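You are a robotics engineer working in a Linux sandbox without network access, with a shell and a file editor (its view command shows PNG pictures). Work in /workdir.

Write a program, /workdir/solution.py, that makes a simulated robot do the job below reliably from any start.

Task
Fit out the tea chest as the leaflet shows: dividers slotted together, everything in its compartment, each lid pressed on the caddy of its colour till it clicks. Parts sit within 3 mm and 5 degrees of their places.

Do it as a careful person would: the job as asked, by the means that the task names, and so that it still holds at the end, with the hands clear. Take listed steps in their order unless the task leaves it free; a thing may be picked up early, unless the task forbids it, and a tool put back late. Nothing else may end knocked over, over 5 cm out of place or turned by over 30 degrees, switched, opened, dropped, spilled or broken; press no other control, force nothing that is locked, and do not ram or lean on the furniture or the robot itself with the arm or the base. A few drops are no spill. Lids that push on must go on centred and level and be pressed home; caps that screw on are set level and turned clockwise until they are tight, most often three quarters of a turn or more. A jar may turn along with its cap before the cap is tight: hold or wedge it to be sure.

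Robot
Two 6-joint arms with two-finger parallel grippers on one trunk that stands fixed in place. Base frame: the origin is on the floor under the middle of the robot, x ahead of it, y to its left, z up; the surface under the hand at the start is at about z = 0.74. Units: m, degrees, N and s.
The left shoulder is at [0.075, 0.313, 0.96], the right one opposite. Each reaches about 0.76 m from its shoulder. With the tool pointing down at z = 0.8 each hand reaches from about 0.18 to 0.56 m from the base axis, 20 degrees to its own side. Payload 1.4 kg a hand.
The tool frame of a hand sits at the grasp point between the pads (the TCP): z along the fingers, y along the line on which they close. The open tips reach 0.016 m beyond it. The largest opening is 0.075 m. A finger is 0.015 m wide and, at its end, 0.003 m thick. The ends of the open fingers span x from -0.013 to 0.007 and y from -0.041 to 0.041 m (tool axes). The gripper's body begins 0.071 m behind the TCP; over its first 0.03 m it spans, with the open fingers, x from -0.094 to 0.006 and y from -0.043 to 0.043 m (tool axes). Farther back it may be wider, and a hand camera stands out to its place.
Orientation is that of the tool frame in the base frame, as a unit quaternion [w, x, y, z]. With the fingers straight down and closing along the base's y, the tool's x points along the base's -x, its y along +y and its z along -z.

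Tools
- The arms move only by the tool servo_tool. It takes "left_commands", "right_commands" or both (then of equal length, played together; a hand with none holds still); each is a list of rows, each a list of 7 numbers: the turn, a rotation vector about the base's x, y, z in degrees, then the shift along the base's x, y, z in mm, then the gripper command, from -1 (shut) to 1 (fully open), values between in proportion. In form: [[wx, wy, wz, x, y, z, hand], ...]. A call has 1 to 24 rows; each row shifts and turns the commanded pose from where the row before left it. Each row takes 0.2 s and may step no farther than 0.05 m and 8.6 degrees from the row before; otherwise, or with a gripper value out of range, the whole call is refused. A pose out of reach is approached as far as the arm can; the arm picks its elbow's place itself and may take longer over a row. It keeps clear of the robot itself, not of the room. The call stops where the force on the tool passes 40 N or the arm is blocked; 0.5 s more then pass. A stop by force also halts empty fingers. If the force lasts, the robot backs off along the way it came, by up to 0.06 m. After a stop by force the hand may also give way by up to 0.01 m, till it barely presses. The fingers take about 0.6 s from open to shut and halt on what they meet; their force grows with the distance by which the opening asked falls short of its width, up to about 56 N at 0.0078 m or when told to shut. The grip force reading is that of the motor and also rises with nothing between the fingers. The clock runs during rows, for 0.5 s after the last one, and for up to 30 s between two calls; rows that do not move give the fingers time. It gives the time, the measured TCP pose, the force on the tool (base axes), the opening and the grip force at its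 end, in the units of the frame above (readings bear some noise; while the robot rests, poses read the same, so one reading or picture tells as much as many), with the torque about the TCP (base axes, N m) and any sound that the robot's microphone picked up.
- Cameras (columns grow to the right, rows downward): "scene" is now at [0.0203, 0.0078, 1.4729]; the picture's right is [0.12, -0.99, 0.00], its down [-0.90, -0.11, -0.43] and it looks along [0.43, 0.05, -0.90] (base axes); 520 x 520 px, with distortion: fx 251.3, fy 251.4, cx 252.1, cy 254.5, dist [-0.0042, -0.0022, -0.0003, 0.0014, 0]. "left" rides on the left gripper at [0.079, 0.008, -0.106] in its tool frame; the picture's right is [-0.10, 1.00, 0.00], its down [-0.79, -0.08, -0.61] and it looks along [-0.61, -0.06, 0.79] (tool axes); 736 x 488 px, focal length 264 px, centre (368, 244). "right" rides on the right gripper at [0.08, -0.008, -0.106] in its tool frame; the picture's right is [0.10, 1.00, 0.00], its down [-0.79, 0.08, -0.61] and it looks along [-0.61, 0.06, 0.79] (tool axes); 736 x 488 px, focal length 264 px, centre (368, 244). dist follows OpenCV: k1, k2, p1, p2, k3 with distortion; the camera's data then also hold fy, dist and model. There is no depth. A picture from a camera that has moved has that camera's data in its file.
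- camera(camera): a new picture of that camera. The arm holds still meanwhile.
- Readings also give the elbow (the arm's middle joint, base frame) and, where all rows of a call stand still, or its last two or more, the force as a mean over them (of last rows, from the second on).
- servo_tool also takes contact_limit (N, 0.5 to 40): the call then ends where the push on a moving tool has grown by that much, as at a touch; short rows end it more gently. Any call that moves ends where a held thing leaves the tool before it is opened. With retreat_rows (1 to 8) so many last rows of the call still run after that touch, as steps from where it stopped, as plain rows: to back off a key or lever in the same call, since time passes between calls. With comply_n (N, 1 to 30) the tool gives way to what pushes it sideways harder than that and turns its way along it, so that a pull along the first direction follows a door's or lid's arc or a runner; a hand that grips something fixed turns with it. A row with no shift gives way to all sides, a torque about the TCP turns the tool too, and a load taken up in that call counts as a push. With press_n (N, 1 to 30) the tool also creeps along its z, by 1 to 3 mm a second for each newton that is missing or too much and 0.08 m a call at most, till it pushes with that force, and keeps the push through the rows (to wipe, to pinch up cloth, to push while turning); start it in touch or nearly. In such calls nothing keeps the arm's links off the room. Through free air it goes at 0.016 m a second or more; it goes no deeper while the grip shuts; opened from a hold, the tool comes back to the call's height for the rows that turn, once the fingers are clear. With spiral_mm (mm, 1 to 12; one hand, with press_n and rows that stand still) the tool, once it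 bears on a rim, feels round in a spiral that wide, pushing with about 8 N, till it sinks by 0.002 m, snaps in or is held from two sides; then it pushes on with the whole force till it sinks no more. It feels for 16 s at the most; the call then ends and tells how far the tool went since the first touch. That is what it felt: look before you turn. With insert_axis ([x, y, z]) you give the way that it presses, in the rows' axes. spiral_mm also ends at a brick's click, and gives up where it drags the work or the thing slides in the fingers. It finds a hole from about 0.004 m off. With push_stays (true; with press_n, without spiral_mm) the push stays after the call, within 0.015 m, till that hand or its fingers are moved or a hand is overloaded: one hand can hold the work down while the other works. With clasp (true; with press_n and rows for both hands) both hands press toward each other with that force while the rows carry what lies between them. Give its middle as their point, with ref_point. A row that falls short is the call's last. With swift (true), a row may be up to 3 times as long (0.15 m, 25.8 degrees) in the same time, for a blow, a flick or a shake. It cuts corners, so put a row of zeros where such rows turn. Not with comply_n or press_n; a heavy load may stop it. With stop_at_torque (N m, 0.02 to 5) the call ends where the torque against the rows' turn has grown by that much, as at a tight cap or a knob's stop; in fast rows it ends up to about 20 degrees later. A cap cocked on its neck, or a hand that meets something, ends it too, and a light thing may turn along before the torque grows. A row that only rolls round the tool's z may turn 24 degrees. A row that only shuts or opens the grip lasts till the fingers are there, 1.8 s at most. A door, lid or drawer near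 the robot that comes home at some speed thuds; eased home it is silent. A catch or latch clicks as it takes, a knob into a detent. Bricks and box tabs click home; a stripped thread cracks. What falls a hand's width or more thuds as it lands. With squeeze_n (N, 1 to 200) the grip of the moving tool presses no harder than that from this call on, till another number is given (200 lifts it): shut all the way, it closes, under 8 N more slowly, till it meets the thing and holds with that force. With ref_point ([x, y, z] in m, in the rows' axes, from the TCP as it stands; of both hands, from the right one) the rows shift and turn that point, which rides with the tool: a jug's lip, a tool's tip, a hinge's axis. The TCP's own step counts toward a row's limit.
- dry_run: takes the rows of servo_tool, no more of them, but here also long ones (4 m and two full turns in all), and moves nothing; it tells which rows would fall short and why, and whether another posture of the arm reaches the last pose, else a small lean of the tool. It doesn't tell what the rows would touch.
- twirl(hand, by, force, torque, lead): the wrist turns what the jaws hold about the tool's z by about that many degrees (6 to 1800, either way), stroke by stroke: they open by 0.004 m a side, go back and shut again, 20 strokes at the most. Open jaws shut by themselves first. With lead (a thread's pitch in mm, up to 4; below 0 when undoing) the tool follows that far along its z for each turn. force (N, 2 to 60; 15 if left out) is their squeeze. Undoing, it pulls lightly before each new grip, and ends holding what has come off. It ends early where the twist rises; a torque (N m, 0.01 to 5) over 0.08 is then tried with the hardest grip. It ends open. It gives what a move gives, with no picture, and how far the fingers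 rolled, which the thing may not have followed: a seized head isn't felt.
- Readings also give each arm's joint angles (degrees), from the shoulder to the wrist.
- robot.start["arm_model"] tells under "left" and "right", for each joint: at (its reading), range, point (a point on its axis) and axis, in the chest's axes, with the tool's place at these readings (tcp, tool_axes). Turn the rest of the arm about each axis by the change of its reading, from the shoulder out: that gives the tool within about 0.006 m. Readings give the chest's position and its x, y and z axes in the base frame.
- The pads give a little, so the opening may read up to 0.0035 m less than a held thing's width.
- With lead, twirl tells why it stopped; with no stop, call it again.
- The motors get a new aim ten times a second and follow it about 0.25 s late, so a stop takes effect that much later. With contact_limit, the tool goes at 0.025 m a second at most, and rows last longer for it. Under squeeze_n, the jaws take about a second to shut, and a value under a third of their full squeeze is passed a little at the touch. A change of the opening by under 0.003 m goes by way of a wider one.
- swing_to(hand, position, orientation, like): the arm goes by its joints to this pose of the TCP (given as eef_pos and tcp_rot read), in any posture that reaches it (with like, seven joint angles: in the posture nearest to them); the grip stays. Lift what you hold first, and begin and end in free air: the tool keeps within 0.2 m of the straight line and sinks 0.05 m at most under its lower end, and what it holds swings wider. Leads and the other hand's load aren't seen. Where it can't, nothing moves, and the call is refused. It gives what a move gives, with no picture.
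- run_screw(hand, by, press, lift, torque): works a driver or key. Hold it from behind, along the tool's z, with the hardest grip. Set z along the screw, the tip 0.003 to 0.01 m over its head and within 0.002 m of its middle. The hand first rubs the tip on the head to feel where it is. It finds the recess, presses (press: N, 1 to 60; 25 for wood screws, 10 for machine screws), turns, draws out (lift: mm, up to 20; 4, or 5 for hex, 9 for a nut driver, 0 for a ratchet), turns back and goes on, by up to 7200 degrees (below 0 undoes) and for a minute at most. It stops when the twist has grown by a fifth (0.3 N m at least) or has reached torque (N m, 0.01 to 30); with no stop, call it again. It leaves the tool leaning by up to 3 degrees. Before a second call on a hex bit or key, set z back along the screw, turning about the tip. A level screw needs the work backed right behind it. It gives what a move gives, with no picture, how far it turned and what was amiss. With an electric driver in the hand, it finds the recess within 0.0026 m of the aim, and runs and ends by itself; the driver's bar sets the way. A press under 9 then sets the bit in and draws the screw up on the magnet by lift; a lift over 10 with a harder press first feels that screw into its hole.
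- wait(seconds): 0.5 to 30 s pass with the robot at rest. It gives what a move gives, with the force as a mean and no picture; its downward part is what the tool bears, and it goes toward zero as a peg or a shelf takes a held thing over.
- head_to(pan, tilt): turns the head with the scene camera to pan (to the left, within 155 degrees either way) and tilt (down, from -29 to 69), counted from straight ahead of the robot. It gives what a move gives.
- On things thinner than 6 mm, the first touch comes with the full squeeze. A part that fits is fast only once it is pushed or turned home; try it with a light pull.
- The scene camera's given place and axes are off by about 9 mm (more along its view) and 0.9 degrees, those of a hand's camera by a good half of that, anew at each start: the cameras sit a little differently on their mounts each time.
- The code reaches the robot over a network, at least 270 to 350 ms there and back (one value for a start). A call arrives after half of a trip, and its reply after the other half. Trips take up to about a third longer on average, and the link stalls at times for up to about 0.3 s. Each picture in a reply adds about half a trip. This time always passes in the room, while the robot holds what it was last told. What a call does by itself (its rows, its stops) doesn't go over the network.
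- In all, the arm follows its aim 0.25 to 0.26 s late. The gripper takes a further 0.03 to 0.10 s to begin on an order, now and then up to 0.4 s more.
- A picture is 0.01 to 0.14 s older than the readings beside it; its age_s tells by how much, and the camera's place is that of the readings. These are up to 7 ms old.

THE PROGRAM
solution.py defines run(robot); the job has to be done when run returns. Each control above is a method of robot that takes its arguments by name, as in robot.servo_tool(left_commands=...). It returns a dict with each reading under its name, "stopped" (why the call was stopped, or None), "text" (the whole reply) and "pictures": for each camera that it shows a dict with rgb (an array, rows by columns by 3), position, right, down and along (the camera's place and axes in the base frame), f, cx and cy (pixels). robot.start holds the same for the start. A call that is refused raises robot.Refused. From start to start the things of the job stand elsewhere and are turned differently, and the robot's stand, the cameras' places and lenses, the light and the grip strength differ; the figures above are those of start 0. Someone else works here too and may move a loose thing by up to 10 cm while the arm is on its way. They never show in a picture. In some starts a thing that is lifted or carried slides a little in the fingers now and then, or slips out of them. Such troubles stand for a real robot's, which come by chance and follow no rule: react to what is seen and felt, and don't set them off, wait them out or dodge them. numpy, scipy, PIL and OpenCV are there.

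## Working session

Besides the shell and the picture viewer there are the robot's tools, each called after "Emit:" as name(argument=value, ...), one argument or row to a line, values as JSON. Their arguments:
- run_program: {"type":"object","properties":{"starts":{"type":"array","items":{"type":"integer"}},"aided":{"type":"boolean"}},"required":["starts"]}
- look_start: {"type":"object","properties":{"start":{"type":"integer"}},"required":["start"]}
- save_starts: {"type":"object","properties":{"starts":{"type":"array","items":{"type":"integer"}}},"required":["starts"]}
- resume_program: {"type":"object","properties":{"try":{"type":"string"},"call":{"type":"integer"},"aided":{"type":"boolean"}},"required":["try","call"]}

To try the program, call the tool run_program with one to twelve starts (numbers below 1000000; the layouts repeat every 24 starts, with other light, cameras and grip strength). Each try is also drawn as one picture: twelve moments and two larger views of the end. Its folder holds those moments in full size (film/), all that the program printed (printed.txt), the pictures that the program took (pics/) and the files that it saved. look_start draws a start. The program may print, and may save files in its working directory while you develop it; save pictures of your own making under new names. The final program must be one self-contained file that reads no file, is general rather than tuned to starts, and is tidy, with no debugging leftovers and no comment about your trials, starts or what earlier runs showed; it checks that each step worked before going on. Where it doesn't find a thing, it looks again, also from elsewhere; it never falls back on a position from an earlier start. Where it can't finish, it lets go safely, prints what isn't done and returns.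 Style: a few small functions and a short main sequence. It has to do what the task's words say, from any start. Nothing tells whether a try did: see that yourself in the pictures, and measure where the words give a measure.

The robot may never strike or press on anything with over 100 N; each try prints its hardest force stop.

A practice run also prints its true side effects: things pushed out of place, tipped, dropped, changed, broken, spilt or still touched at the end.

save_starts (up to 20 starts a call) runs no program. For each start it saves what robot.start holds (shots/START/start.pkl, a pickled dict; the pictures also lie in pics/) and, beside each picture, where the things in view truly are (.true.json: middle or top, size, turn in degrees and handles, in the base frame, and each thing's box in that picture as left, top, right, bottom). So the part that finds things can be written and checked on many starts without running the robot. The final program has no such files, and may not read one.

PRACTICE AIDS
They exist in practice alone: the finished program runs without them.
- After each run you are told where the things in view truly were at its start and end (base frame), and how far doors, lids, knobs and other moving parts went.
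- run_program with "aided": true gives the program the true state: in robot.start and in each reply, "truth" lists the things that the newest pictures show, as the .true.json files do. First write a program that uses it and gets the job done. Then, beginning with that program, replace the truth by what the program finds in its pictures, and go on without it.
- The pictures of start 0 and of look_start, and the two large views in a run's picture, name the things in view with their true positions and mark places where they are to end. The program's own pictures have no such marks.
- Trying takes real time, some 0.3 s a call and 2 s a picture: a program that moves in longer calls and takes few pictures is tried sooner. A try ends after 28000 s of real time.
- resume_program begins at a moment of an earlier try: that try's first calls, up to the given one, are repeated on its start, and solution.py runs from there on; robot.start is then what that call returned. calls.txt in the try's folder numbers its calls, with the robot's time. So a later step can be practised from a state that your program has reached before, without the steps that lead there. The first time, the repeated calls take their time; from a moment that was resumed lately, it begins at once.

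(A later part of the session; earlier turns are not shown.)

Emit:
run_program(
  starts=[240,241,242,243,244,245,246,247,248,249],
)

```text
start 240: the program ran to its end; ended at 1320 s after 781 calls; force stops 0; side effects: none; picture: runs/040_start240/film.png
truly, at the start (base frame, m): long divider middle [0.488, 0.246, 0.767], turned 0.0 degrees; short divider middle [0.408, 0.288, 0.767], turned 0.0 degrees; short divider middle [0.408, 0.338, 0.767], turned 0.0 degrees; short divider middle [0.408, 0.388, 0.767], turned 0.0 degrees; short divider middle [0.408, 0.438, 0.767], turned 0.0 degrees; green tea caddy middle [0.598, -0.463, 0.77], turned -98.0 degrees; yellow tea caddy middle [0.489, -0.365, 0.778], turned -10.0 degrees; red tea caddy middle [0.619, -0.389, 0.778], turned -2.0 degrees; blue tea caddy middle [0.777, -0.388, 0.77], turned -66.0 degrees; purple tea caddy middle [0.528, -0.239, 0.778], turned -90.0 degrees; honey jar middle [0.736, 0.432, 0.769], turned -40.0 degrees; creamer jar middle [0.404, 0.542, 0.769], turned -80.0 degrees; pink sugar carton middle [0.528, 0.323, 0.777], turned -145.0 degrees; creamer jar middle [0.703, 0.258, 0.769], turned -47.0 degrees; honey jar middle [0.585, 0.536, 0.769], turned 177.0 degrees; green caddy lid middle [0.352, -0.421, 0.753], turned -90.0 degrees
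truly, at the end (base frame, m): long divider middle [0.513, 0.033, 0.767], turned -90.0 degrees; short divider middle [0.512, 0.005, 0.767], turned 0.0 degrees; short divider middle [0.513, -0.051, 0.767], turned 0.0 degrees; short divider middle [0.512, 0.061, 0.767], turned 0.0 degrees; short divider middle [0.512, 0.117, 0.767], turned 0.0 degrees; green tea caddy middle [0.54, 0.145, 0.778], turned -95.0 degrees; yellow tea caddy middle [0.54, 0.089, 0.778], turned 38.0 degrees; red tea caddy middle [0.541, 0.034, 0.778], turned 51.0 degrees; blue tea caddy middle [0.541, -0.022, 0.778], turned -17.0 degrees; purple tea caddy middle [0.542, -0.08, 0.778], turned -55.0 degrees; honey jar middle [0.483, 0.143, 0.777], turned -31.0 degrees; creamer jar middle [0.485, -0.024, 0.777], turned -153.0 degrees; pink sugar carton middle [0.484, 0.033, 0.777], turned 180.0 degrees; creamer jar middle [0.485, 0.089, 0.777], turned -6.0 degrees; honey jar middle [0.485, -0.078, 0.777], turned 111.0 degrees; green caddy lid middle [0.54, 0.145, 0.806], turned -7.0 degrees
Setback: the green caddy has slipped out.
Setback: the yellow caddy is not where it was.
Setback: the white jar has slipped out.
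Setback: the amber jar has slipped out.

start 241: the program ran to its end; ended at 1319 s after 733 calls; force stops 18, the hardest at 47 N; side effects: none; picture: runs/040_start241/film.png
truly, at the start (base frame, m): long divider middle [0.488, 0.146, 0.767], turned 0.0 degrees; short divider middle [0.408, 0.188, 0.767], turned 0.0 degrees; short divider middle [0.408, 0.238, 0.767], turned 0.0 degrees; short divider middle [0.408, 0.288, 0.767], turned 0.0 degrees; short divider middle [0.408, 0.338, 0.767], turned 0.0 degrees; green tea caddy middle [0.547, -0.567, 0.77], turned 164.0 degrees; yellow tea caddy middle [0.518, -0.466, 0.778], turned 47.0 degrees; red tea caddy middle [0.722, -0.531, 0.77], turned -148.0 degrees; blue tea caddy middle [0.607, -0.457, 0.778], turned 170.0 degrees; purple tea caddy middle [0.528, -0.339, 0.778], turned -90.0 degrees; honey jar middle [0.655, 0.443, 0.769], turned 116.0 degrees; creamer jar middle [0.306, 0.244, 0.769], turned -64.0 degrees; pink sugar carton middle [0.391, 0.463, 0.769], turned -150.0 degrees; creamer jar middle [0.491, 0.431, 0.769], turned 82.0 degrees; honey jar middle [0.705, 0.34, 0.761], turned -81.0 degrees; green caddy lid middle [0.428, -0.517, 0.754], turned -39.0 degrees
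truly, at the end (base frame, m): long divider middle [0.512, -0.067, 0.767], turned -90.0 degrees; short divider middle [0.512, -0.151, 0.767], turned 0.0 degrees; short divider middle [0.512, -0.095, 0.767], turned 0.0 degrees; short divider middle [0.512, -0.039, 0.767], turned 0.0 degrees; short divider middle [0.512, 0.017, 0.767], turned 0.0 degrees; green tea caddy middle [0.54, 0.044, 0.778], turned -122.0 degrees; yellow tea caddy middle [0.542, -0.011, 0.778], turned 119.0 degrees; red tea caddy middle [0.54, -0.068, 0.778], turned -108.0 degrees; blue tea caddy middle [0.54, -0.124, 0.778], turned -135.0 degrees; purple tea caddy middle [0.396, 0.062, 0.764], turned -10.0 degrees; honey jar middle [0.655, 0.443, 0.769], turned 116.0 degrees; creamer jar middle [0.306, 0.244, 0.769], turned -64.0 degrees; pink sugar carton middle [0.391, 0.463, 0.769], turned -150.0 degrees; creamer jar middle [0.491, 0.431, 0.769], turned 82.0 degrees; honey jar middle [0.705, 0.34, 0.761], turned -81.0 degrees; green caddy lid middle [0.54, 0.044, 0.806], turned 66.0 degrees
d up.
Setback: the right arm fell short: stopped in row 1 (right hand): the force on the tool passed its limit at 43 N (the readings are from after the stop); the commanded pose is now the measured one.
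Setback: something holds the right hand up.
Setback: something holds the right hand up.
Setback: something holds the right hand up.
Setback: something holds the right hand up.
Setback: something holds the right hand up.
Setback: something holds the right hand up.
Setback: the right arm fell short: stopped in row 15 (right hand): the force on the tool passed its limit at 40 N (the readings are from after the stop); the commanded pose is now the measured one.
Setback: something holds the right hand up.
Setback: something holds the right hand up.
Setback: the right arm fell short: stopped in row 1 (right hand): the force on the tool passed its limit at 47 N (the readings are from after the stop); the commanded pose is now the measured one.
Setback: something holds the right hand up.
Setback: the right arm fell short: stopped in row 14 (right hand): the force on the tool passed its limit at 40 N (the readings are from after the stop); the commanded pose is now the measured one.
Setback: something holds the right hand up.
Setback: the right arm fell short: stopped in row 1 (right hand): the force on the tool passed its limit at 40 N (the readings are from after the stop); the commanded pose is now the measured one.
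Setback: something holds the right hand up.
Setback: something holds the right hand up.
Setback: the right arm fell short: stopped in row 15 (right hand): the force on the tool passed its limit at 40 N (the readings are from after the stop); the commanded pose is now the measured one.
Setback: the right arm fell short: stopped in row 14 (right hand): the force on the tool passed its limit at 40 N (the readings are from after the stop); the commanded pose is now the measured one.
Setback: something holds the right hand up.
Setback: something holds the right hand up.
Setback: something holds the right hand up.
Setback: the right arm fell short: stopped in row 1 (right hand): the arm was blocked; the commanded pose is now the measured one.
Setback: the purple lid has slipped out.
Not done: the purple caddy at y = -112 mm.
Not done: the purple lid at y = -112 mm.
Not done: the pink carton at y = 0 mm.
Not done: the amber jar at y = -112 mm.
Not done: the white jar at y = -56 mm.
Not done: the white jar at y = 56 mm.
Not done: the amber jar at y = 112 mm.

start 242: the program ran to its end; ended at 1243 s after 740 calls; force stops 0; side effects: none; picture: runs/040_start242/film.png
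truly, at the start (base frame, m): long divider middle [0.488, 0.096, 0.767], turned 0.0 degrees; short divider middle [0.408, 0.138, 0.767], turned 0.0 degrees; short divider middle [0.408, 0.188, 0.767], turned 0.0 degrees; short divider middle [0.408, 0.238, 0.767], turned 0.0 degrees; short divider middle [0.408, 0.288, 0.767], turned 0.0 degrees; yellow tea caddy middle [0.34, -0.569, 0.776], turned 164.0 degrees; red tea caddy middle [0.596, -0.628, 0.77], turned 170.0 degrees; blue tea caddy middle [0.6, -0.347, 0.778], turned -90.0 degrees; purple tea caddy middle [0.675, -0.549, 0.77], turned -159.0 degrees; honey jar middle [0.507, 0.347, 0.769], turned -115.0 degrees; creamer jar middle [0.613, 0.313, 0.777], turned -157.0 degrees; pink sugar carton middle [0.531, 0.198, 0.777], turned 65.0 degrees; creamer jar middle [0.415, 0.415, 0.769], turned 89.0 degrees; honey jar middle [0.707, 0.327, 0.769], turned -56.0 degrees; green caddy lid middle [0.315, -0.37, 0.753], turned 169.0 degrees; yellow caddy lid middle [0.528, -0.485, 0.756], turned 177.0 degrees
truly, at the end (base frame, m): long divider middle [0.513, -0.117, 0.767], turned 90.0 degrees; short divider middle [0.514, -0.201, 0.767], turned 0.0 degrees; short divider middle [0.514, -0.145, 0.767], turned 0.0 degrees; short divider middle [0.513, -0.033, 0.767], turned 0.0 degrees; short divider middle [0.513, -0.089, 0.767], turned 0.0 degrees; green tea caddy middle [0.541, -0.004, 0.778], turned 116.0 degrees; yellow tea caddy middle [0.542, -0.061, 0.778], turned -89.0 degrees; red tea caddy middle [0.542, -0.117, 0.778], turned -117.0 degrees; blue tea caddy middle [0.542, -0.174, 0.778], turned -23.0 degrees; purple tea caddy middle [0.543, -0.23, 0.778], turned -128.0 degrees; honey jar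 middle [0.486, -0.228, 0.777], turned 158.0 degrees; creamer jar middle [0.487, -0.173, 0.777], turned 156.0 degrees; pink sugar carton middle [0.485, -0.117, 0.777], turned 0.0 degrees; creamer jar middle [0.484, -0.061, 0.777], turned -50.0 degrees; honey jar middle [0.485, -0.005, 0.777], turned -134.0 degrees; green caddy lid middle [0.541, -0.004, 0.806], turned -52.0 degrees
Setback: the fingers do not get round the wood short divider.
Setback: the blue caddy is not where it was.

start 243: the program ran to its end; ended at 1285 s after 816 calls; force stops 0; side effects: none; picture: runs/040_start243/film.png
truly, at the start (base frame, m): long divider middle [0.488, 0.246, 0.767], turned 0.0 degrees; short divider middle [0.408, 0.288, 0.767], turned 0.0 degrees; short divider middle [0.408, 0.338, 0.767], turned 0.0 degrees; short divider middle [0.408, 0.388, 0.767], turned 0.0 degrees; short divider middle [0.408, 0.438, 0.767], turned 0.0 degrees; green tea caddy middle [0.614, -0.34, 0.778], turned -122.0 degrees; yellow tea caddy middle [0.614, -0.482, 0.77], turned -59.0 degrees; red tea caddy middle [0.518, -0.337, 0.778], turned -7.0 degrees; blue tea caddy middle [0.773, -0.363, 0.77], turned 75.0 degrees; purple tea caddy middle [0.305, -0.218, 0.77], turned 155.0 degrees; honey jar middle [0.501, 0.524, 0.769], turned -33.0 degrees; creamer jar middle [0.53, 0.432, 0.777], turned -15.0 degrees; creamer jar middle [0.57, 0.345, 0.777], turned -144.0 degrees; honey jar middle [0.394, 0.538, 0.769], turned 171.0 degrees; green caddy lid middle [0.424, -0.341, 0.756], turned -131.0 degrees; yellow caddy lid middle [0.452, -0.49, 0.748], turned -8.0 degrees
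truly, at the end (base frame, m): long divider middle [0.515, 0.031, 0.767], turned -89.0 degrees; short divider middle [0.516, -0.053, 0.767], turned 1.0 degrees; short divider middle [0.516, 0.003, 0.767], turned 1.0 degrees; short divider middle [0.515, 0.059, 0.767], turned 1.0 degrees; short divider middle [0.515, 0.115, 0.767], turned 1.0 degrees; green tea caddy middle [0.543, 0.142, 0.778], turned -62.0 degrees; yellow tea caddy middle [0.544, 0.087, 0.778], turned 8.0 degrees; red tea caddy middle [0.543, 0.031, 0.778], turned 57.0 degrees; blue tea caddy middle [0.544, -0.026, 0.778], turned 115.0 degrees; purple tea caddy middle [0.545, -0.079, 0.778], turned 147.0 degrees; honey jar middle [0.486, 0.143, 0.777], turned -94.0 degrees; creamer jar middle [0.487, -0.025, 0.777], turned -76.0 degrees; pink sugar carton middle [0.487, 0.031, 0.777], turned -90.0 degrees; creamer jar middle [0.488, 0.087, 0.777], turned 171.0 degrees; honey jar middle [0.487, -0.081, 0.777], turned 100.0 degrees; green caddy lid middle [0.543, 0.142, 0.806], turned -62.0 degrees
Setback: the green lid has not clicked.

start 244: the program ran to its end; ended at 1330 s after 824 calls; force stops 0; side effects: none; picture: runs/040_start244/film.png
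truly, at the start (base frame, m): long divider middle [0.488, 0.146, 0.767], turned 0.0 degrees; short divider middle [0.408, 0.188, 0.767], turned 0.0 degrees; short divider middle [0.408, 0.238, 0.767], turned 0.0 degrees; short divider middle [0.408, 0.288, 0.767], turned 0.0 degrees; short divider middle [0.408, 0.338, 0.767], turned 0.0 degrees; green tea caddy middle [0.691, -0.224, 0.77], turned 119.0 degrees; yellow tea caddy middle [0.454, -0.443, 0.778], turned -63.0 degrees; red tea caddy middle [0.577, -0.522, 0.775], turned -5.0 degrees; blue tea caddy middle [0.6, -0.297, 0.778], turned -90.0 degrees; purple tea caddy middle [0.314, -0.291, 0.774], turned -30.0 degrees; honey jar middle [0.639, 0.252, 0.777], turned 25.0 degrees; creamer jar middle [0.614, 0.352, 0.777], turned -128.0 degrees; pink sugar carton middle [0.531, 0.3, 0.777], turned 116.0 degrees; creamer jar middle [0.462, 0.433, 0.769], turned -130.0 degrees; honey jar middle [0.685, 0.473, 0.769], turned -117.0 degrees; green caddy lid middle [0.778, -0.393, 0.748], turned -116.0 degrees
truly, at the end (base frame, m): long divider middle [0.514, -0.067, 0.767], turned -90.0 degrees; short divider middle [0.514, -0.152, 0.767], turned 0.0 degrees; short divider middle [0.514, -0.095, 0.767], turned 0.0 degrees; short divider middle [0.515, -0.04, 0.767], turned 0.0 degrees; short divider middle [0.515, 0.017, 0.767], turned 0.0 degrees; green tea caddy middle [0.543, 0.045, 0.778], turned 164.0 degrees; yellow tea caddy middle [0.543, -0.013, 0.778], turned 1.0 degrees; red tea caddy middle [0.541, -0.068, 0.778], turned 61.0 degrees; blue tea caddy middle [0.541, -0.123, 0.778], turned -44.0 degrees; purple tea caddy middle [0.54, -0.18, 0.778], turned -73.0 degrees; honey jar middle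 [0.486, -0.18, 0.777], turned -41.0 degrees; creamer jar middle [0.488, -0.012, 0.777], turned -176.0 degrees; pink sugar carton middle [0.487, -0.068, 0.777], turned 89.0 degrees; creamer jar middle [0.485, -0.122, 0.777], turned -30.0 degrees; honey jar middle [0.488, 0.045, 0.777], turned 140.0 degrees; green caddy lid middle [0.543, 0.045, 0.806], turned -158.0 degrees
Setback: the amber jar has slipped out.

start 245: the program ran to its end; ended at 1251 s after 752 calls; force stops 0; side effects: none; picture: runs/040_start245/film.png
truly, at the start (base frame, m): long divider middle [0.488, 0.346, 0.767], turned 0.0 degrees; short divider middle [0.408, 0.388, 0.767], turned 0.0 degrees; short divider middle [0.408, 0.438, 0.767], turned 0.0 degrees; short divider middle [0.408, 0.488, 0.767], turned 0.0 degrees; short divider middle [0.408, 0.538, 0.767], turned 0.0 degrees; green tea caddy middle [0.597, -0.282, 0.778], turned 75.0 degrees; yellow tea caddy middle [0.617, -0.388, 0.77], turned -6.0 degrees; red tea caddy middle [0.724, -0.317, 0.77], turned -52.0 degrees; blue tea caddy middle [0.787, -0.172, 0.77], turned -126.0 degrees; purple tea caddy middle [0.368, 0.172, 0.77], turned 99.0 degrees; honey jar middle [0.51, 0.491, 0.777], turned -24.0 degrees; creamer jar middle [0.625, 0.489, 0.777], turned -67.0 degrees; pink sugar carton middle [0.641, 0.623, 0.769], turned 132.0 degrees; creamer jar middle [0.489, 0.627, 0.769], turned -9.0 degrees; honey jar middle [0.562, 0.629, 0.761], turned -1.0 degrees; green caddy lid middle [0.476, -0.301, 0.756], turned -33.0 degrees
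truly, at the end (base frame, m): long divider middle [0.513, 0.133, 0.767], turned -90.0 degrees; short divider middle [0.513, 0.049, 0.767], turned 0.0 degrees; short divider middle [0.513, 0.105, 0.767], turned 0.0 degrees; short divider middle [0.513, 0.161, 0.767], turned 0.0 degrees; short divider middle [0.513, 0.217, 0.767], turned 0.0 degrees; green tea caddy middle [0.54, 0.245, 0.778], turned 143.0 degrees; yellow tea caddy middle [0.541, 0.19, 0.778], turned 41.0 degrees; red tea caddy middle [0.541, 0.134, 0.778], turned -1.0 degrees; blue tea caddy middle [0.54, 0.078, 0.778], turned -26.0 degrees; purple tea caddy middle [0.539, 0.02, 0.778], turned 93.0 degrees; honey jar middle [0.485, 0.021, 0.777], turned -73.0 degrees; creamer jar middle [0.486, 0.19, 0.777], turned -136.0 degrees; pink sugar carton middle [0.485, 0.134, 0.777], turned 90.0 degrees; creamer jar middle [0.484, 0.077, 0.777], turned -94.0 degrees; honey jar middle [0.485, 0.245, 0.777], turned 18.0 degrees; green caddy lid middle [0.54, 0.245, 0.806], turned 8.0 degrees
Setback: the blue caddy is not where it was.

start 246: the program ran to its end; ended at 1354 s after 847 calls; force stops 0; side effects: none; picture: runs/040_start246/film.png
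truly, at the start (base frame, m): long divider middle [0.538, 0.096, 0.767], turned 0.0 degrees; short divider middle [0.458, 0.138, 0.767], turned 0.0 degrees; short divider middle [0.458, 0.188, 0.767], turned 0.0 degrees; short divider middle [0.458, 0.238, 0.767], turned 0.0 degrees; short divider middle [0.458, 0.288, 0.767], turned 0.0 degrees; green tea caddy middle [0.716, -0.484, 0.774], turned 179.0 degrees; yellow tea caddy middle [0.53, -0.652, 0.77], turned -79.0 degrees; red tea caddy middle [0.592, -0.543, 0.778], turned 87.0 degrees; blue tea caddy middle [0.339, -0.231, 0.77], turned -133.0 degrees; purple tea caddy middle [0.578, -0.389, 0.778], turned -90.0 degrees; honey jar middle [0.465, 0.367, 0.769], turned 119.0 degrees; creamer jar middle [0.714, 0.287, 0.773], turned -143.0 degrees; pink sugar carton middle [0.56, 0.339, 0.774], turned -173.0 degrees; creamer jar middle [0.767, 0.177, 0.769], turned 64.0 degrees; honey jar middle [0.721, 0.392, 0.769], turned 0.0 degrees; green caddy lid middle [0.498, -0.517, 0.756], turned 180.0 degrees
truly, at the end (base frame, m): long divider middle [0.566, -0.117, 0.767], turned 90.0 degrees; short divider middle [0.566, -0.201, 0.767], turned 0.0 degrees; short divider middle [0.566, -0.145, 0.767], turned 0.0 degrees; short divider middle [0.566, -0.033, 0.767], turned 0.0 degrees; short divider middle [0.566, -0.089, 0.767], turned 0.0 degrees; green tea caddy middle [0.594, -0.006, 0.778], turned -134.0 degrees; yellow tea caddy middle [0.595, -0.06, 0.778], turned 14.0 degrees; red tea caddy middle [0.594, -0.119, 0.778], turned 155.0 degrees; blue tea caddy middle [0.592, -0.174, 0.778], turned -100.0 degrees; purple tea caddy middle [0.594, -0.229, 0.778], turned -42.0 degrees; honey jar middle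 [0.539, -0.228, 0.777], turned 28.0 degrees; creamer jar middle [0.539, -0.172, 0.777], turned -166.0 degrees; pink sugar carton middle [0.537, -0.118, 0.777], turned 90.0 degrees; creamer jar middle [0.539, -0.059, 0.777], turned 52.0 degrees; honey jar middle [0.537, -0.005, 0.777], turned -6.0 degrees; green caddy lid middle [0.594, -0.006, 0.806], turned -123.0 degrees
Setback: the pink carton is not where it was.

start 247: the program ran to its end; ended at 1296 s after 829 calls; force stops 0; side effects: none; picture: runs/040_start247/film.png
truly, at the start (base frame, m): long divider middle [0.488, 0.096, 0.767], turned 0.0 degrees; short divider middle [0.408, 0.138, 0.767], turned 0.0 degrees; short divider middle [0.408, 0.188, 0.767], turned 0.0 degrees; short divider middle [0.408, 0.238, 0.767], turned 0.0 degrees; short divider middle [0.408, 0.288, 0.767], turned 0.0 degrees; green tea caddy middle [0.514, -0.583, 0.77], turned 131.0 degrees; yellow tea caddy middle [0.632, -0.62, 0.77], turned -179.0 degrees; red tea caddy middle [0.6, -0.517, 0.778], turned -90.0 degrees; blue tea caddy middle [0.6, -0.347, 0.778], turned -90.0 degrees; purple tea caddy middle [0.528, -0.389, 0.778], turned -90.0 degrees; honey jar middle [0.579, 0.237, 0.777], turned -135.0 degrees; creamer jar middle [0.736, 0.349, 0.769], turned -68.0 degrees; pink sugar carton middle [0.608, 0.382, 0.769], turned -117.0 degrees; creamer jar middle [0.695, 0.255, 0.769], turned 111.0 degrees; honey jar middle [0.309, 0.272, 0.769], turned -10.0 degrees; green caddy lid middle [0.29, -0.433, 0.748], turned -89.0 degrees
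truly, at the end (base frame, m): long divider middle [0.514, -0.118, 0.767], turned 90.0 degrees; short divider middle [0.513, -0.202, 0.767], turned 0.0 degrees; short divider middle [0.513, -0.146, 0.767], turned 0.0 degrees; short divider middle [0.514, -0.033, 0.767], turned 0.0 degrees; short divider middle [0.514, -0.089, 0.767], turned 0.0 degrees; green tea caddy middle [0.543, -0.007, 0.778], turned -162.0 degrees; yellow tea caddy middle [0.542, -0.062, 0.778], turned -101.0 degrees; red tea caddy middle [0.542, -0.116, 0.778], turned -29.0 degrees; blue tea caddy middle [0.54, -0.174, 0.778], turned -31.0 degrees; purple tea caddy middle [0.541, -0.23, 0.778], turned -113.0 degrees; honey jar middle [0.486, -0.006, 0.777], turned -162.0 degrees; creamer jar middle [0.487, -0.061, 0.777], turned -13.0 degrees; pink sugar carton middle [0.485, -0.119, 0.777], turned 90.0 degrees; creamer jar middle [0.486, -0.174, 0.777], turned 69.0 degrees; honey jar middle [0.486, -0.23, 0.777], turned -68.0 degrees; green caddy lid middle [0.543, -0.007, 0.806], turned 24.0 degrees
Setback: the blue lid is not where it was.

start 248: the program ran to its end; ended at 1178 s after 743 calls; force stops 0; side effects: none; picture: runs/040_start248/film.png
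truly, at the start (base frame, m): long divider middle [0.488, 0.096, 0.767], turned 0.0 degrees; short divider middle [0.408, 0.138, 0.767], turned 0.0 degrees; short divider middle [0.408, 0.188, 0.767], turned 0.0 degrees; short divider middle [0.408, 0.238, 0.767], turned 0.0 degrees; short divider middle [0.408, 0.288, 0.767], turned 0.0 degrees; green tea caddy middle [0.505, -0.491, 0.778], turned 92.0 degrees; yellow tea caddy middle [0.804, -0.436, 0.77], turned 28.0 degrees; red tea caddy middle [0.468, -0.602, 0.77], turned -23.0 degrees; blue tea caddy middle [0.679, -0.513, 0.77], turned 98.0 degrees; purple tea caddy middle [0.606, -0.538, 0.778], turned 24.0 degrees; honey jar middle [0.662, -0.143, 0.769], turned -97.0 degrees; creamer jar middle [0.606, 0.364, 0.769], turned 170.0 degrees; pink sugar carton middle [0.684, 0.373, 0.769], turned 150.0 degrees; creamer jar middle [0.485, 0.364, 0.769], turned -86.0 degrees; honey jar middle [0.302, 0.179, 0.769], turned -179.0 degrees; green caddy lid middle [0.59, -0.65, 0.748], turned -169.0 degrees
truly, at the end (base frame, m): long divider middle [0.512, -0.117, 0.767], turned 90.0 degrees; short divider middle [0.513, -0.202, 0.767], turned 0.0 degrees; short divider middle [0.513, -0.145, 0.767], turned 0.0 degrees; short divider middle [0.513, -0.033, 0.767], turned 0.0 degrees; short divider middle [0.512, -0.089, 0.767], turned 0.0 degrees; green tea caddy middle [0.54, -0.006, 0.778], turned 147.0 degrees; yellow tea caddy middle [0.541, -0.062, 0.778], turned 142.0 degrees; red tea caddy middle [0.539, -0.117, 0.778], turned 67.0 degrees; blue tea caddy middle [0.541, -0.172, 0.778], turned 158.0 degrees; purple tea caddy middle [0.54, -0.231, 0.778], turned 90.0 degrees; honey jar middle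 [0.485, -0.006, 0.777], turned -77.0 degrees; creamer jar middle [0.485, -0.062, 0.777], turned 116.0 degrees; pink sugar carton middle [0.484, -0.118, 0.777], turned 0.0 degrees; creamer jar middle [0.483, -0.173, 0.777], turned -139.0 degrees; honey jar middle [0.485, -0.229, 0.777], turned 114.0 degrees; green caddy lid middle [0.54, -0.006, 0.806], turned -97.0 degrees

start 249: the program ran to its end; ended at 1235 s after 753 calls; force stops 0; side effects: none; picture: runs/040_start249/film.png
truly, at the start (base frame, m): long divider middle [0.488, 0.246, 0.767], turned 0.0 degrees; short divider middle [0.408, 0.288, 0.767], turned 0.0 degrees; short divider middle [0.408, 0.338, 0.767], turned 0.0 degrees; short divider middle [0.408, 0.388, 0.767], turned 0.0 degrees; short divider middle [0.408, 0.438, 0.767], turned 0.0 degrees; green tea caddy middle [0.556, -0.448, 0.77], turned -98.0 degrees; yellow tea caddy middle [0.721, -0.195, 0.77], turned -102.0 degrees; red tea caddy middle [0.678, -0.498, 0.77], turned -67.0 degrees; blue tea caddy middle [0.703, -0.273, 0.77], turned 12.0 degrees; purple tea caddy middle [0.365, -0.403, 0.778], turned -144.0 degrees; honey jar middle [0.694, 0.375, 0.769], turned -136.0 degrees; creamer jar middle [0.422, 0.541, 0.769], turned 54.0 degrees; pink sugar carton middle [0.598, 0.314, 0.777], turned -14.0 degrees; creamer jar middle [0.725, 0.465, 0.769], turned -78.0 degrees; honey jar middle [0.509, 0.44, 0.777], turned -118.0 degrees; green caddy lid middle [0.298, -0.122, 0.748], turned -112.0 degrees
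truly, at the end (base frame, m): long divider middle [0.512, 0.033, 0.767], turned -90.0 degrees; short divider middle [0.513, -0.051, 0.767], turned 0.0 degrees; short divider middle [0.513, 0.005, 0.767], turned 0.0 degrees; short divider middle [0.513, 0.061, 0.767], turned 0.0 degrees; short divider middle [0.513, 0.117, 0.767], turned 0.0 degrees; green tea caddy middle [0.542, 0.146, 0.778], turned -19.0 degrees; yellow tea caddy middle [0.542, 0.09, 0.778], turned -67.0 degrees; red tea caddy middle [0.542, 0.033, 0.778], turned -10.0 degrees; blue tea caddy middle [0.541, -0.023, 0.778], turned 49.0 degrees; purple tea caddy middle [0.54, -0.079, 0.778], turned -96.0 degrees; honey jar middle [0.485, 0.146, 0.777], turned -161.0 degrees; creamer jar middle [0.485, -0.024, 0.777], turned -25.0 degrees; pink sugar carton middle [0.484, 0.033, 0.777], turned 0.0 degrees; creamer jar middle [0.485, 0.088, 0.777], turned 150.0 degrees; honey jar middle [0.484, -0.078, 0.777], turned -163.0 degrees; green caddy lid middle [0.542, 0.146, 0.806], turned -87.0 degrees
```

```bash
cd /workdir && ls runs/040_start241 && uniq -c runs/040_start241/printed.txt | cut -c1-170 | head -30; wc -l runs/040_start241/calls.txt; grep -n -i -E "stop|block" runs/040_start241/calls.txt | cut -c1-200 | head -8; tail -3 runs/040_start241/calls.txt | cut -c1-300; ls runs/040_start241/pics | tail -30
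```

```text
calls.txt
film
film.png
pics
printed.txt
solution.py
      1 Setback: the purple caddy is not where it was.
      2 Setback: the purple lid has not clicked.
      1 Setback: something holds the right hand up.
      1 Setback: the right arm fell short: stopped in row 13 (right hand): the force on the tool passed its limit at 40 N (the readings are from after the stop); the comm
      5 Setback: something holds the right hand up.
      1 Setback: the right arm fell short: stopped in row 24 (right hand): the force on the tool passed its limit at 40 N (the readings are from after the stop); the comm
      1 Setback: the right arm fell short: stopped in row 7 (right hand): the force on the tool passed its limit at 40 N (the readings are from after the stop); the comma
      1 Setback: the right arm fell short: stopped in row 8 (right hand): the force on the tool passed its limit at 40 N (the readings are from after the stop); the comma
      1 Setback: something holds the right hand up.
      1 Setback: the right arm fell short: stopped in row 4 (right hand): the force on the tool passed its limit at 40 N (the readings are from after the stop); the comma
      1 Setback: something holds the right hand up.
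      1 Setback: the right arm fell short: stopped in row 5 (right hand): the force on the tool passed its limit at 40 N (the readings are from after the stop); the comma
      3 Setback: something holds the right hand up.
      1 Setback: the right arm fell short: stopped in row 15 (right hand): the force on the tool passed its limit at 40 N (the readings are from after the stop); the comm
      3 Setback: something holds the right hand up.
      1 Setback: the right arm fell short: stopped in row 15 (right hand): the force on the tool passed its limit at 40 N (the readings are from after the stop); the comm
      1 Setback: the right arm fell short: stopped in row 12 (right hand): the force on the tool passed its limit at 40 N (the readings are from after the stop); the comm
      1 Setback: something holds the right hand up.
      1 Setback: the right arm fell short: stopped in row 1 (right hand): the force on the tool passed its limit at 40 N (the readings are from after the stop); the comma
      1 Setback: something holds the right hand up.
      1 Setback: the right arm fell short: stopped in row 8 (right hand): the force on the tool passed its limit at 40 N (the readings are from after the stop); the comma
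      2 Setback: something holds the right hand up.
      1 Setback: the right arm fell short: stopped in row 1 (right hand): the force on the tool passed its limit at 43 N (the readings are from after the stop); the comma
      6 Setback: something holds the right hand up.
      1 Setback: the right arm fell short: stopped in row 15 (right hand): the force on the tool passed its limit at 40 N (the readings are from after the stop); the comm
      2 Setback: something holds the right hand up.
      1 Setback: the right arm fell short: stopped in row 1 (right hand): the force on the tool passed its limit at 47 N (the readings are from after the stop); the comma
      1 Setback: something holds the right hand up.
      1 Setback: the right arm fell short: stopped in row 14 (right hand): the force on the tool passed its limit at 40 N (the readings are from after the stop); the comm
      1 Setback: something holds the right hand up.
733 runs/040_start241/calls.txt
731 1314.5 s servo_tool
732 1314.8 s camera
733 1318.6 s servo_tool
495_right.json
495_right.png
497_right.json
497_right.png
509_right.json
509_right.png
511_right.json
511_right.png
517_right.json
517_right.png
519_right.json
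519_right.png
521_right.json
521_right.png
526_right.json
526_right.png
528_right.json
528_right.png
540_right.json
540_right.png
542_right.json
542_right.png
783_left.json
783_left.png
785_left.json
785_left.png
788_right.json
788_right.png
790_right.json
790_right.png
```

View /workdir/runs/040_start241/film.png

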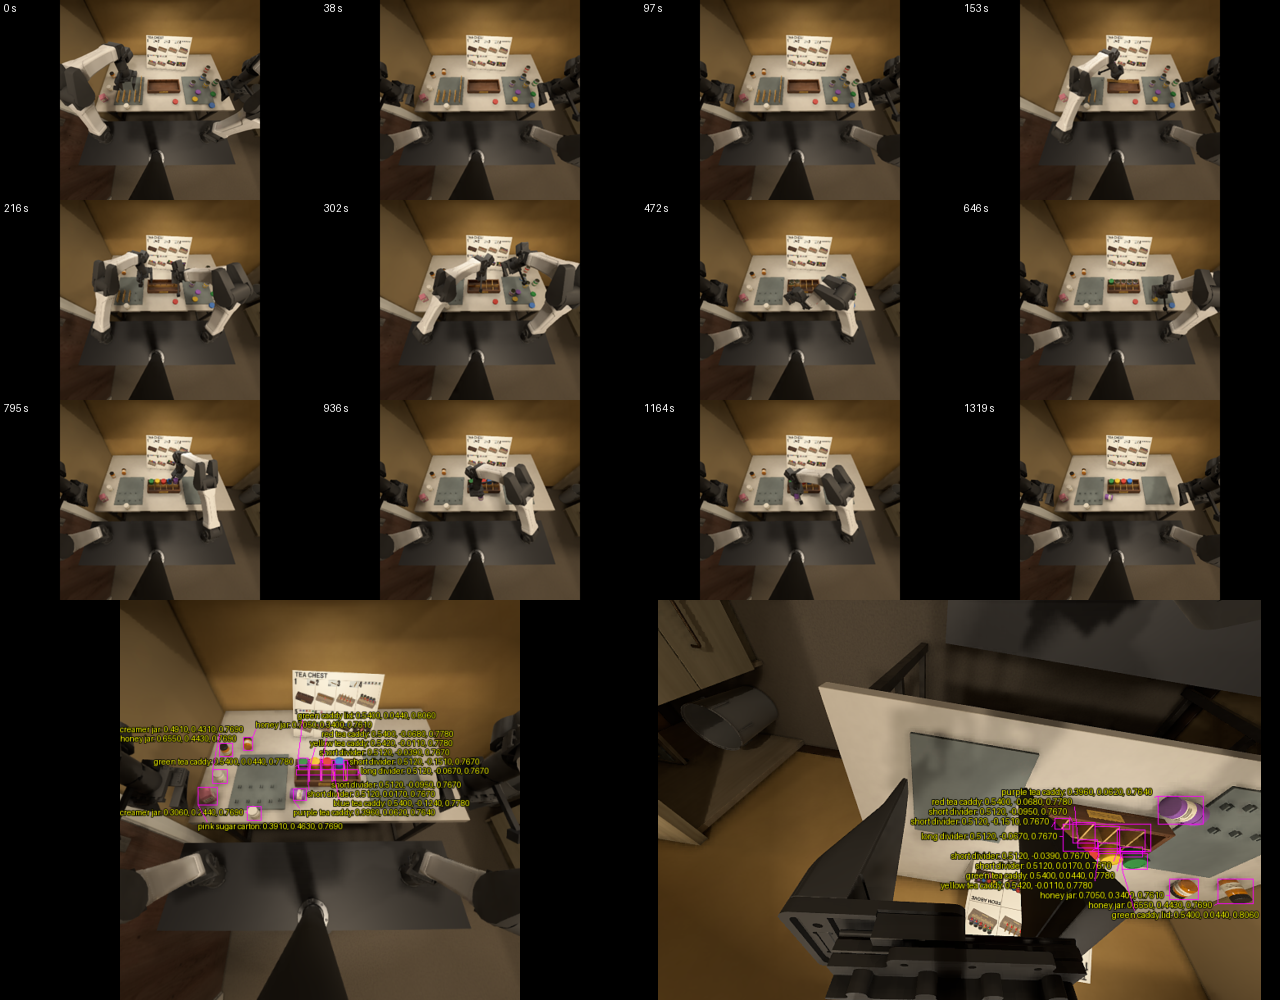

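```bash
cd /workdir && cat src/d_arm.py
```

```text
# ---------------------------------------------------------------- arms

TABLE, MAT = 740., 8.
CRUISE = TABLE + 92
# By how many degrees each joint trails its command through friction, and gives under 1 N m.
FRICTION = np.array([.24, .38, .3, .3, .24, .19])
SOFTNESS = np.array([1., 1, 1, 4.2, 4.2, 4.2])
# By how many degrees the base joint trails its motor, whose angle is what is read.
PLAY = .09
# What may be amiss with an arm: joint offsets, the seat of its hand, the seat of its base.
ERROR_SPREAD = np.array([.8, 1, 1, 4, 3, 4, 1, 1, .7, .3, .3, .2, 10, 2.5, 4, .25, .8, .01])
# How far ahead of its seat a thing is aimed at first, for the way it settles as the fingers open.
ALLOWANCES = {"caddy": (-1., 0.), "closed caddy": (1.1, 0.), "carton": (.3, 0.), "jar": (.2, 0.)}
PARKED = np.array([-25., -22, 112, 78, 90, -25])
# With its elbow bent by less than this, an arm may rock for a while after a move.
STRETCHED = 50.
MOST_ROWS = 24


def camera_pose(picture):
    pose = shift(*np.multiply(picture["position"], 1000))
    axes = np.transpose([picture[axis] for axis in ("right", "down", "along")])
    pose[:3, :3] = Rotation.from_matrix(axes).as_matrix()
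    return pose


def tool_reading(reply, name):
    w, x, y, z = reply[f"{name}_tcp_rot"]
    pose = shift(*np.multiply(reply[f"{name}_eef_pos"], 1000))
    pose[:3, :3] = Rotation.from_quat([x, y, z, w]).as_matrix()
    return pose


def white_of(rgb):
    pixels = rgb[::4, ::4].reshape(-1, 3).astype(float)
    brightness = pixels.sum(1)
    return np.median(pixels[brightness >= np.percentile(brightness, 85)], 0)


def sway(*pictures):
    """By how many pixels, up to about 3, the scene beyond the fingers has shifted between two pictures."""
    before, after = (cv2.GaussianBlur(picture["rgb"][:200].mean(2), (0, 0), 2) for picture in pictures)
    slope = np.hypot(*np.gradient(before)) + 1e-6
    return np.sum(abs(after - before) * slope ** 2) / np.sum(slope ** 3)


def dead_bend(joints, error):
    """The elbow's bend, as read, at which the hand is farthest out. It grows with the wrist's error."""
    return np.sqrt(80 * abs(error[3] * np.cos(np.radians(joints[..., 0]))))


class Arm:
    """One arm. Its methods take and give true poses; joint angles are as they are read."""

    def __init__(self, robot, name, side):
        self.robot, self.name, self.side = robot, name, side
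        self.error = np.zeros(len(ERROR_SPREAD))
        self.grip, self.load, self.white, self.clicked = 1., None, None, False
        self.grasp, self.goes_left, self.allowances = None, 0, dict(ALLOWANCES)
        self.joints, self.tried = inverse(side, tool_reading(robot.start, name))[0], []
        self.take_reading(robot.start)
        self.aim, self.command, self.drift = self.joints, self.joints, np.zeros(6)
        self.given_mount = inv(forward(side, self.joints)) @ camera_pose(robot.start["pictures"][name])
        self.mount = self.given_mount

    def take_reading(self, reply):
        self.opening = reply[f"{self.name}_grip_width"] * 1000
        self.reply = reply
        self.follow(tool_reading(reply, self.name))

    def follow(self, reading):
        """Takes the joint angles, and the place of the load, from a tool pose as it is read."""
        joints = inverse(self.side, reading)[0]
        self.lag = np.clip(joints[0] - self.joints[0], -PLAY, PLAY)
        self.joints = joints - [self.lag, 0, 0, 0, 0, 0]
        if self.load:
            self.load[0].pose = self.tool @ self.load[1]

    @staticmethod
    def joint_errors(joints, error):
        """By how much the joints truly differ from their readings: offsets, and sag."""
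        out = np.sin(np.radians(np.cumsum(joints[..., 1:4], -1) - [0, ELBOW_BEND, 0]))
        return error[:6] + out @ [[0, .57, 0, 0, 0, 0], [0, .3, .15, 0, 0, 0], [0, 0, .1, .7, 0, 0]]

    def base_error(self, error):
        return shift(*shoulder(self.side)) @ twist(error[12:]) @ shift(*-shoulder(self.side))

    def tool_at(self, joints, error=None):
        error = self.error if error is None else error
        bend = np.maximum(joints[..., 2] - ELBOW_BEND, 3)
        joints = rebent(joints, np.hypot(bend, dead_bend(joints, error) ** 2 / bend))
        true = joints + self.joint_errors(joints, error)
        return self.base_error(error) @ forward(self.side, true) @ twist(error[6:12])

    @property
    def tool(self):
        return self.tool_at(self.joints)

    def joints_for(self, tool):
        """The joint readings for the pose(s), and the margin left to the arm's limits."""
        tool = inv(self.base_error(self.error)) @ tool @ inv(twist(self.error[6:12]))
        true, slack = inverse(self.side, tool)
        joints = true - self.joint_errors(true - self.joint_errors(true, self.error), self.error)
        bend, dead = joints[..., 2] - ELBOW_BEND, dead_bend(joints, self.error)
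        spare = bend ** 2 - 2 * dead ** 2
        joints = rebent(joints, (np.sqrt(spare.clip(0) + 4 * dead ** 2) + np.sqrt(spare.clip(0))) / 2)
        room = np.minimum(joints - LOWEST, HIGHEST - joints).min(-1) - 3
        return joints, np.minimum(room, np.minimum(slack, spare / 51) - 2)

    def shakiness(self, joints):
        """From 0 to 1, how little the readings tell of where the hand is, so far out."""
        return ramp(dead_bend(joints, self.error) / (joints[..., 2] - ELBOW_BEND), .62, .85)

    def inward(self, pose):
        """The level direction from the pose to the shoulder."""
        return unit((shoulder(self.side) - place_of(pose)) * [1, 1, 0])

    def drawn_in(self, tool, margin=0):
        """The pose, drawn toward the shoulder as far as it takes to reach it with the margin."""
        poses = shift(*np.outer(self.inward(tool), np.arange(0, 150, 2))) @ tool
        margins = self.joints_for(poses)[1]
        return poses[np.argmax(margins > (margin if margins.max() > margin else 0))]

    def staleness(self, tools):
        """How much each of the poses is like one that has been tried for the same part."""
        return sum(np.exp(-norm(step_between(tools, tried) / [40, 40, 40, 25, 25, 25]) ** 2) for tried in self.tried)

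    def points(self):
        """Points on the hand and on what it holds, in the tool frame."""
        points = hand_points(self.opening)
        if self.load:
            thing, hold = self.load
            points = np.vstack([points, thing.corners(hold)])
        return points

    def bottom(self, tool):
        return apply(tool, self.points())[..., Z].min(-1)

    def send(self, path):
        """Commands a list of joint angles, and makes sure of the load."""
        path = [self.command, *path]
        path = [self.command] + [row for a, b in zip(path, path[1:]) for row in self.swing(a, b, 48, 8.4)]
        poses = forward(self.side, np.array(path))
        rows = [[*map(float, step[3:]), *map(float, step[:3]), self.grip]
                for step in step_between(poses[:-1], poses[1:])]
        for first in range(0, len(rows), MOST_ROWS):
            try:
                reply = self.robot.servo_tool(**{f"{self.name}_commands": rows[first:first + MOST_ROWS]})
            except self.robot.Refused as refusal:
                self.rebase()
                raise Setback(f"a move of the {self.name} arm was refused: {refusal}")
            self.take_reading(reply)
            self.command = path[min(first + MOST_ROWS, len(rows))]
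            self.clicked |= "snap" in reply["text"] or "click" in reply["text"]
            trouble = reply["stopped"] or "out of reach" in reply["text"] and "out of reach"
            if trouble:
                self.rebase()
            if self.load and self.opening < .7 * self.load[0].size[Y] - 1.5:
                thing, self.load = self.load[0], None
                raise thing.lose("has slipped out")
            if trouble:
                raise Setback(f"the {self.name} arm fell short: {trouble}")

    def rebase(self):
        """Lets the place where the arm has come to rest count as its aim."""
        self.aim, self.command = self.joints, self.joints + self.drift

    def push(self, path):
        """Leads the joints along a path, each commanded ahead by what friction holds back."""
        commands = []
        for joints in path:
            self.drift = np.clip(self.drift + 8 * (joints - self.aim), -FRICTION, FRICTION)
            self.aim = joints
            commands.append(joints + self.drift)
        self.send(commands + commands[-1:])

    def move(self, path):
        """Follows a path through free air."""
        self.push(path)
        if norm(place_of(self.tool) - place_of(self.tool_at(self.aim))) > 12:
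            self.push([self.aim])
        miss = step_between(self.tool, self.tool_at(self.aim))
        LOG('  move', self.name, len(path), 'miss', -miss, 'F', self.reply[f'{self.name}_force'])
        self.rebase()
        if norm(miss[:3]) > 28:
            raise Setback(f"the {self.name} arm did not get where it was sent")

    def swing(self, start, end, pace=36., turning=7.):
        """Rows that lead by the joints from start to end."""
        for count in itertools.count(1):
            path = np.linspace(start, end, count + 1)
            poses = forward(self.side, path)
            steps = step_between(poses[:-1], poses[1:])
            if norm(steps[:, :3]).max() <= pace and norm(steps[:, 3:]).max() <= turning:
                return list(path[1:])

    def line(self, start, goal, pace):
        """Rows that lead straight from the joint angles at start to the goal pose."""
        pose = self.tool_at(start)
        step = step_between(pose, goal)
        count = int(max(norm(step[:3]) / pace, norm(step[3:]) / min(6, pace / 2))) + 1
        path = [start]
        for k in range(1, count + 1):
            path += self.swing(path[-1], self.joints_for(self.drawn_in(stepped(pose, step * k / count)))[0])
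        return path[1:]

    def raised(self, tool, height):
        return self.drawn_in(shift(z=max(0, height - self.bottom(tool))) @ tool, 6)

    def lookout(self, tool, height=CRUISE):
        """A pose over the given one in which the arm is not at full stretch."""
        tool = self.raised(tool, height)
        return shift(*self.inward(tool) * 12 * ramp(self.joints_for(tool)[0][2], 42, 26)) @ tool

    def route(self, goal):
        """Rows that lead up, over all that stands on the table, and down to the goal.

        The arm strays more on a long swing, which therefore goes higher.
        """
        lowest = CRUISE + 18 * ramp(norm((place_of(goal) - place_of(self.tool))[:2]), 40, 280)
        for height in lowest + np.arange(0, 120, 10):
            up, over = self.raised(self.tool_at(self.aim), height), self.lookout(goal, height)
            across = self.swing(self.joints_for(up)[0], self.joints_for(over)[0])
            if self.bottom(self.tool_at(np.array(across))).min() > lowest - 4:
                break
        rise = self.line(self.aim, up, 25)
        rise += rise[-1:] * (len(rise) > 1)
        descent = self.line(across[-1], goal, 20)
        return rise + across + across[-1:] * (len(descent) > 1) + descent

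    def travel(self, goal):
        self.move(self.route(goal))

    def slide(self, goal, pace=12.):
        self.move(self.line(self.aim, goal, pace))

    def rise(self):
        """Draws the hand straight up, clear of all that stands on the table."""
        if self.bottom(self.tool) < CRUISE - 10:
            self.move(self.line(self.aim, self.raised(self.tool, CRUISE), 10))

    def settle(self, goal, within=.7, tries=6):
        """Nudges the load, or else the fingertips, to the goal; the height may be less exact."""
        points = self.load[0].corners(self.load[1]) if self.load else np.array([[0, 0, 16.]])
        lead = self.joints.copy()
        for _ in range(tries):
            miss = apply(goal, points) - apply(self.tool, points)
            if (np.maximum(norm(miss[:, :2]), abs(miss[:, Z]) - 1.3) < within + norm(points) / 200).all():
                break
            aim = self.drawn_in(shift(z=-np.clip(miss[:, Z].mean(), -.7, .7)) @ goal)
            nudge = .8 * (self.joints_for(aim)[0] - self.joints)
            lead += nudge
            nudge[0] += .8 * (np.clip(5 * nudge[0], -PLAY, PLAY) - self.lag)
            self.send([self.command + nudge])
            held_up = norm(jacobian(self.side, self.joints)[:3] @ (lead - self.joints)) > 14
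            if held_up:
                self.send([self.command + self.joints - lead])
            self.drift = np.clip(self.command - self.joints, -FRICTION, FRICTION)
            self.rebase()
            LOG('    nudge', step_between(goal, self.tool))
            if held_up:
                raise Setback(f"something holds the {self.name} hand up")

    def lean(self, goal, pace):
        """Aims at a goal that something may be in the way of."""
        self.push(self.line(self.aim, goal, pace))
        LOG('  lean', self.name, 'miss', step_between(goal, self.tool), 'F', self.reply[f'{self.name}_force'], self.reply[f'{self.name}_wrist_torque'])

    def press(self, force):
        """Pushes straight down with the force, till the next move."""
        give = SOFTNESS * np.degrees(jacobian(self.side, self.joints)[Z]) * -force / 1000
        self.send([*np.linspace(self.command, self.aim + self.drift + give, 7)[[1, 2, 3, 4, 5, 6, 6, 6]]])
        LOG('  press', force, 'miss', step_between(self.tool_at(self.aim), self.tool), 'F', self.reply[f'{self.name}_force'], self.clicked)

    def park(self):
        if abs(self.joints - PARKED).max() > 3:
            self.travel(self.tool_at(PARKED))

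    def holding(self, pose):
        """The tool pose at which the load has the given pose."""
        return pose @ inv(self.load[1])

        """The opening that the fingers take with the next move."""
        self.grip = float(np.clip(2 * opening / FULL_OPENING - 1, -1, 1))

    def grip_now(self, opening):
        self.set_grip(opening)
        self.push([self.aim])

    def picture(self):
        """A picture from the hand's camera, taken when the arm does not rock."""
        pictures = []
        while len(pictures) < (6 if self.joints[2] < STRETCHED else 1):
            pictures.append(self.robot.camera(camera=self.name)["pictures"][self.name])
            if len(pictures) > 1 and sway(*pictures[-2:]) < 1.5:
                break
        if len(pictures) > 2: LOG('ROCK', self.name, self.joints, [round(sway(a, b), 1) for a, b in zip(pictures, pictures[1:])])
        return pictures[-1]

    def look(self):
        picture = self.picture()
        self.follow(camera_pose(picture) @ inv(self.given_mount))
        if self.white is None:
            self.white = white_of(picture["rgb"])
        view = View(picture, self.tool @ self.mount, self.white)
        view.cover(self.tool, self.opening)
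        view.arm, view.joints = self, self.joints
        return view
```

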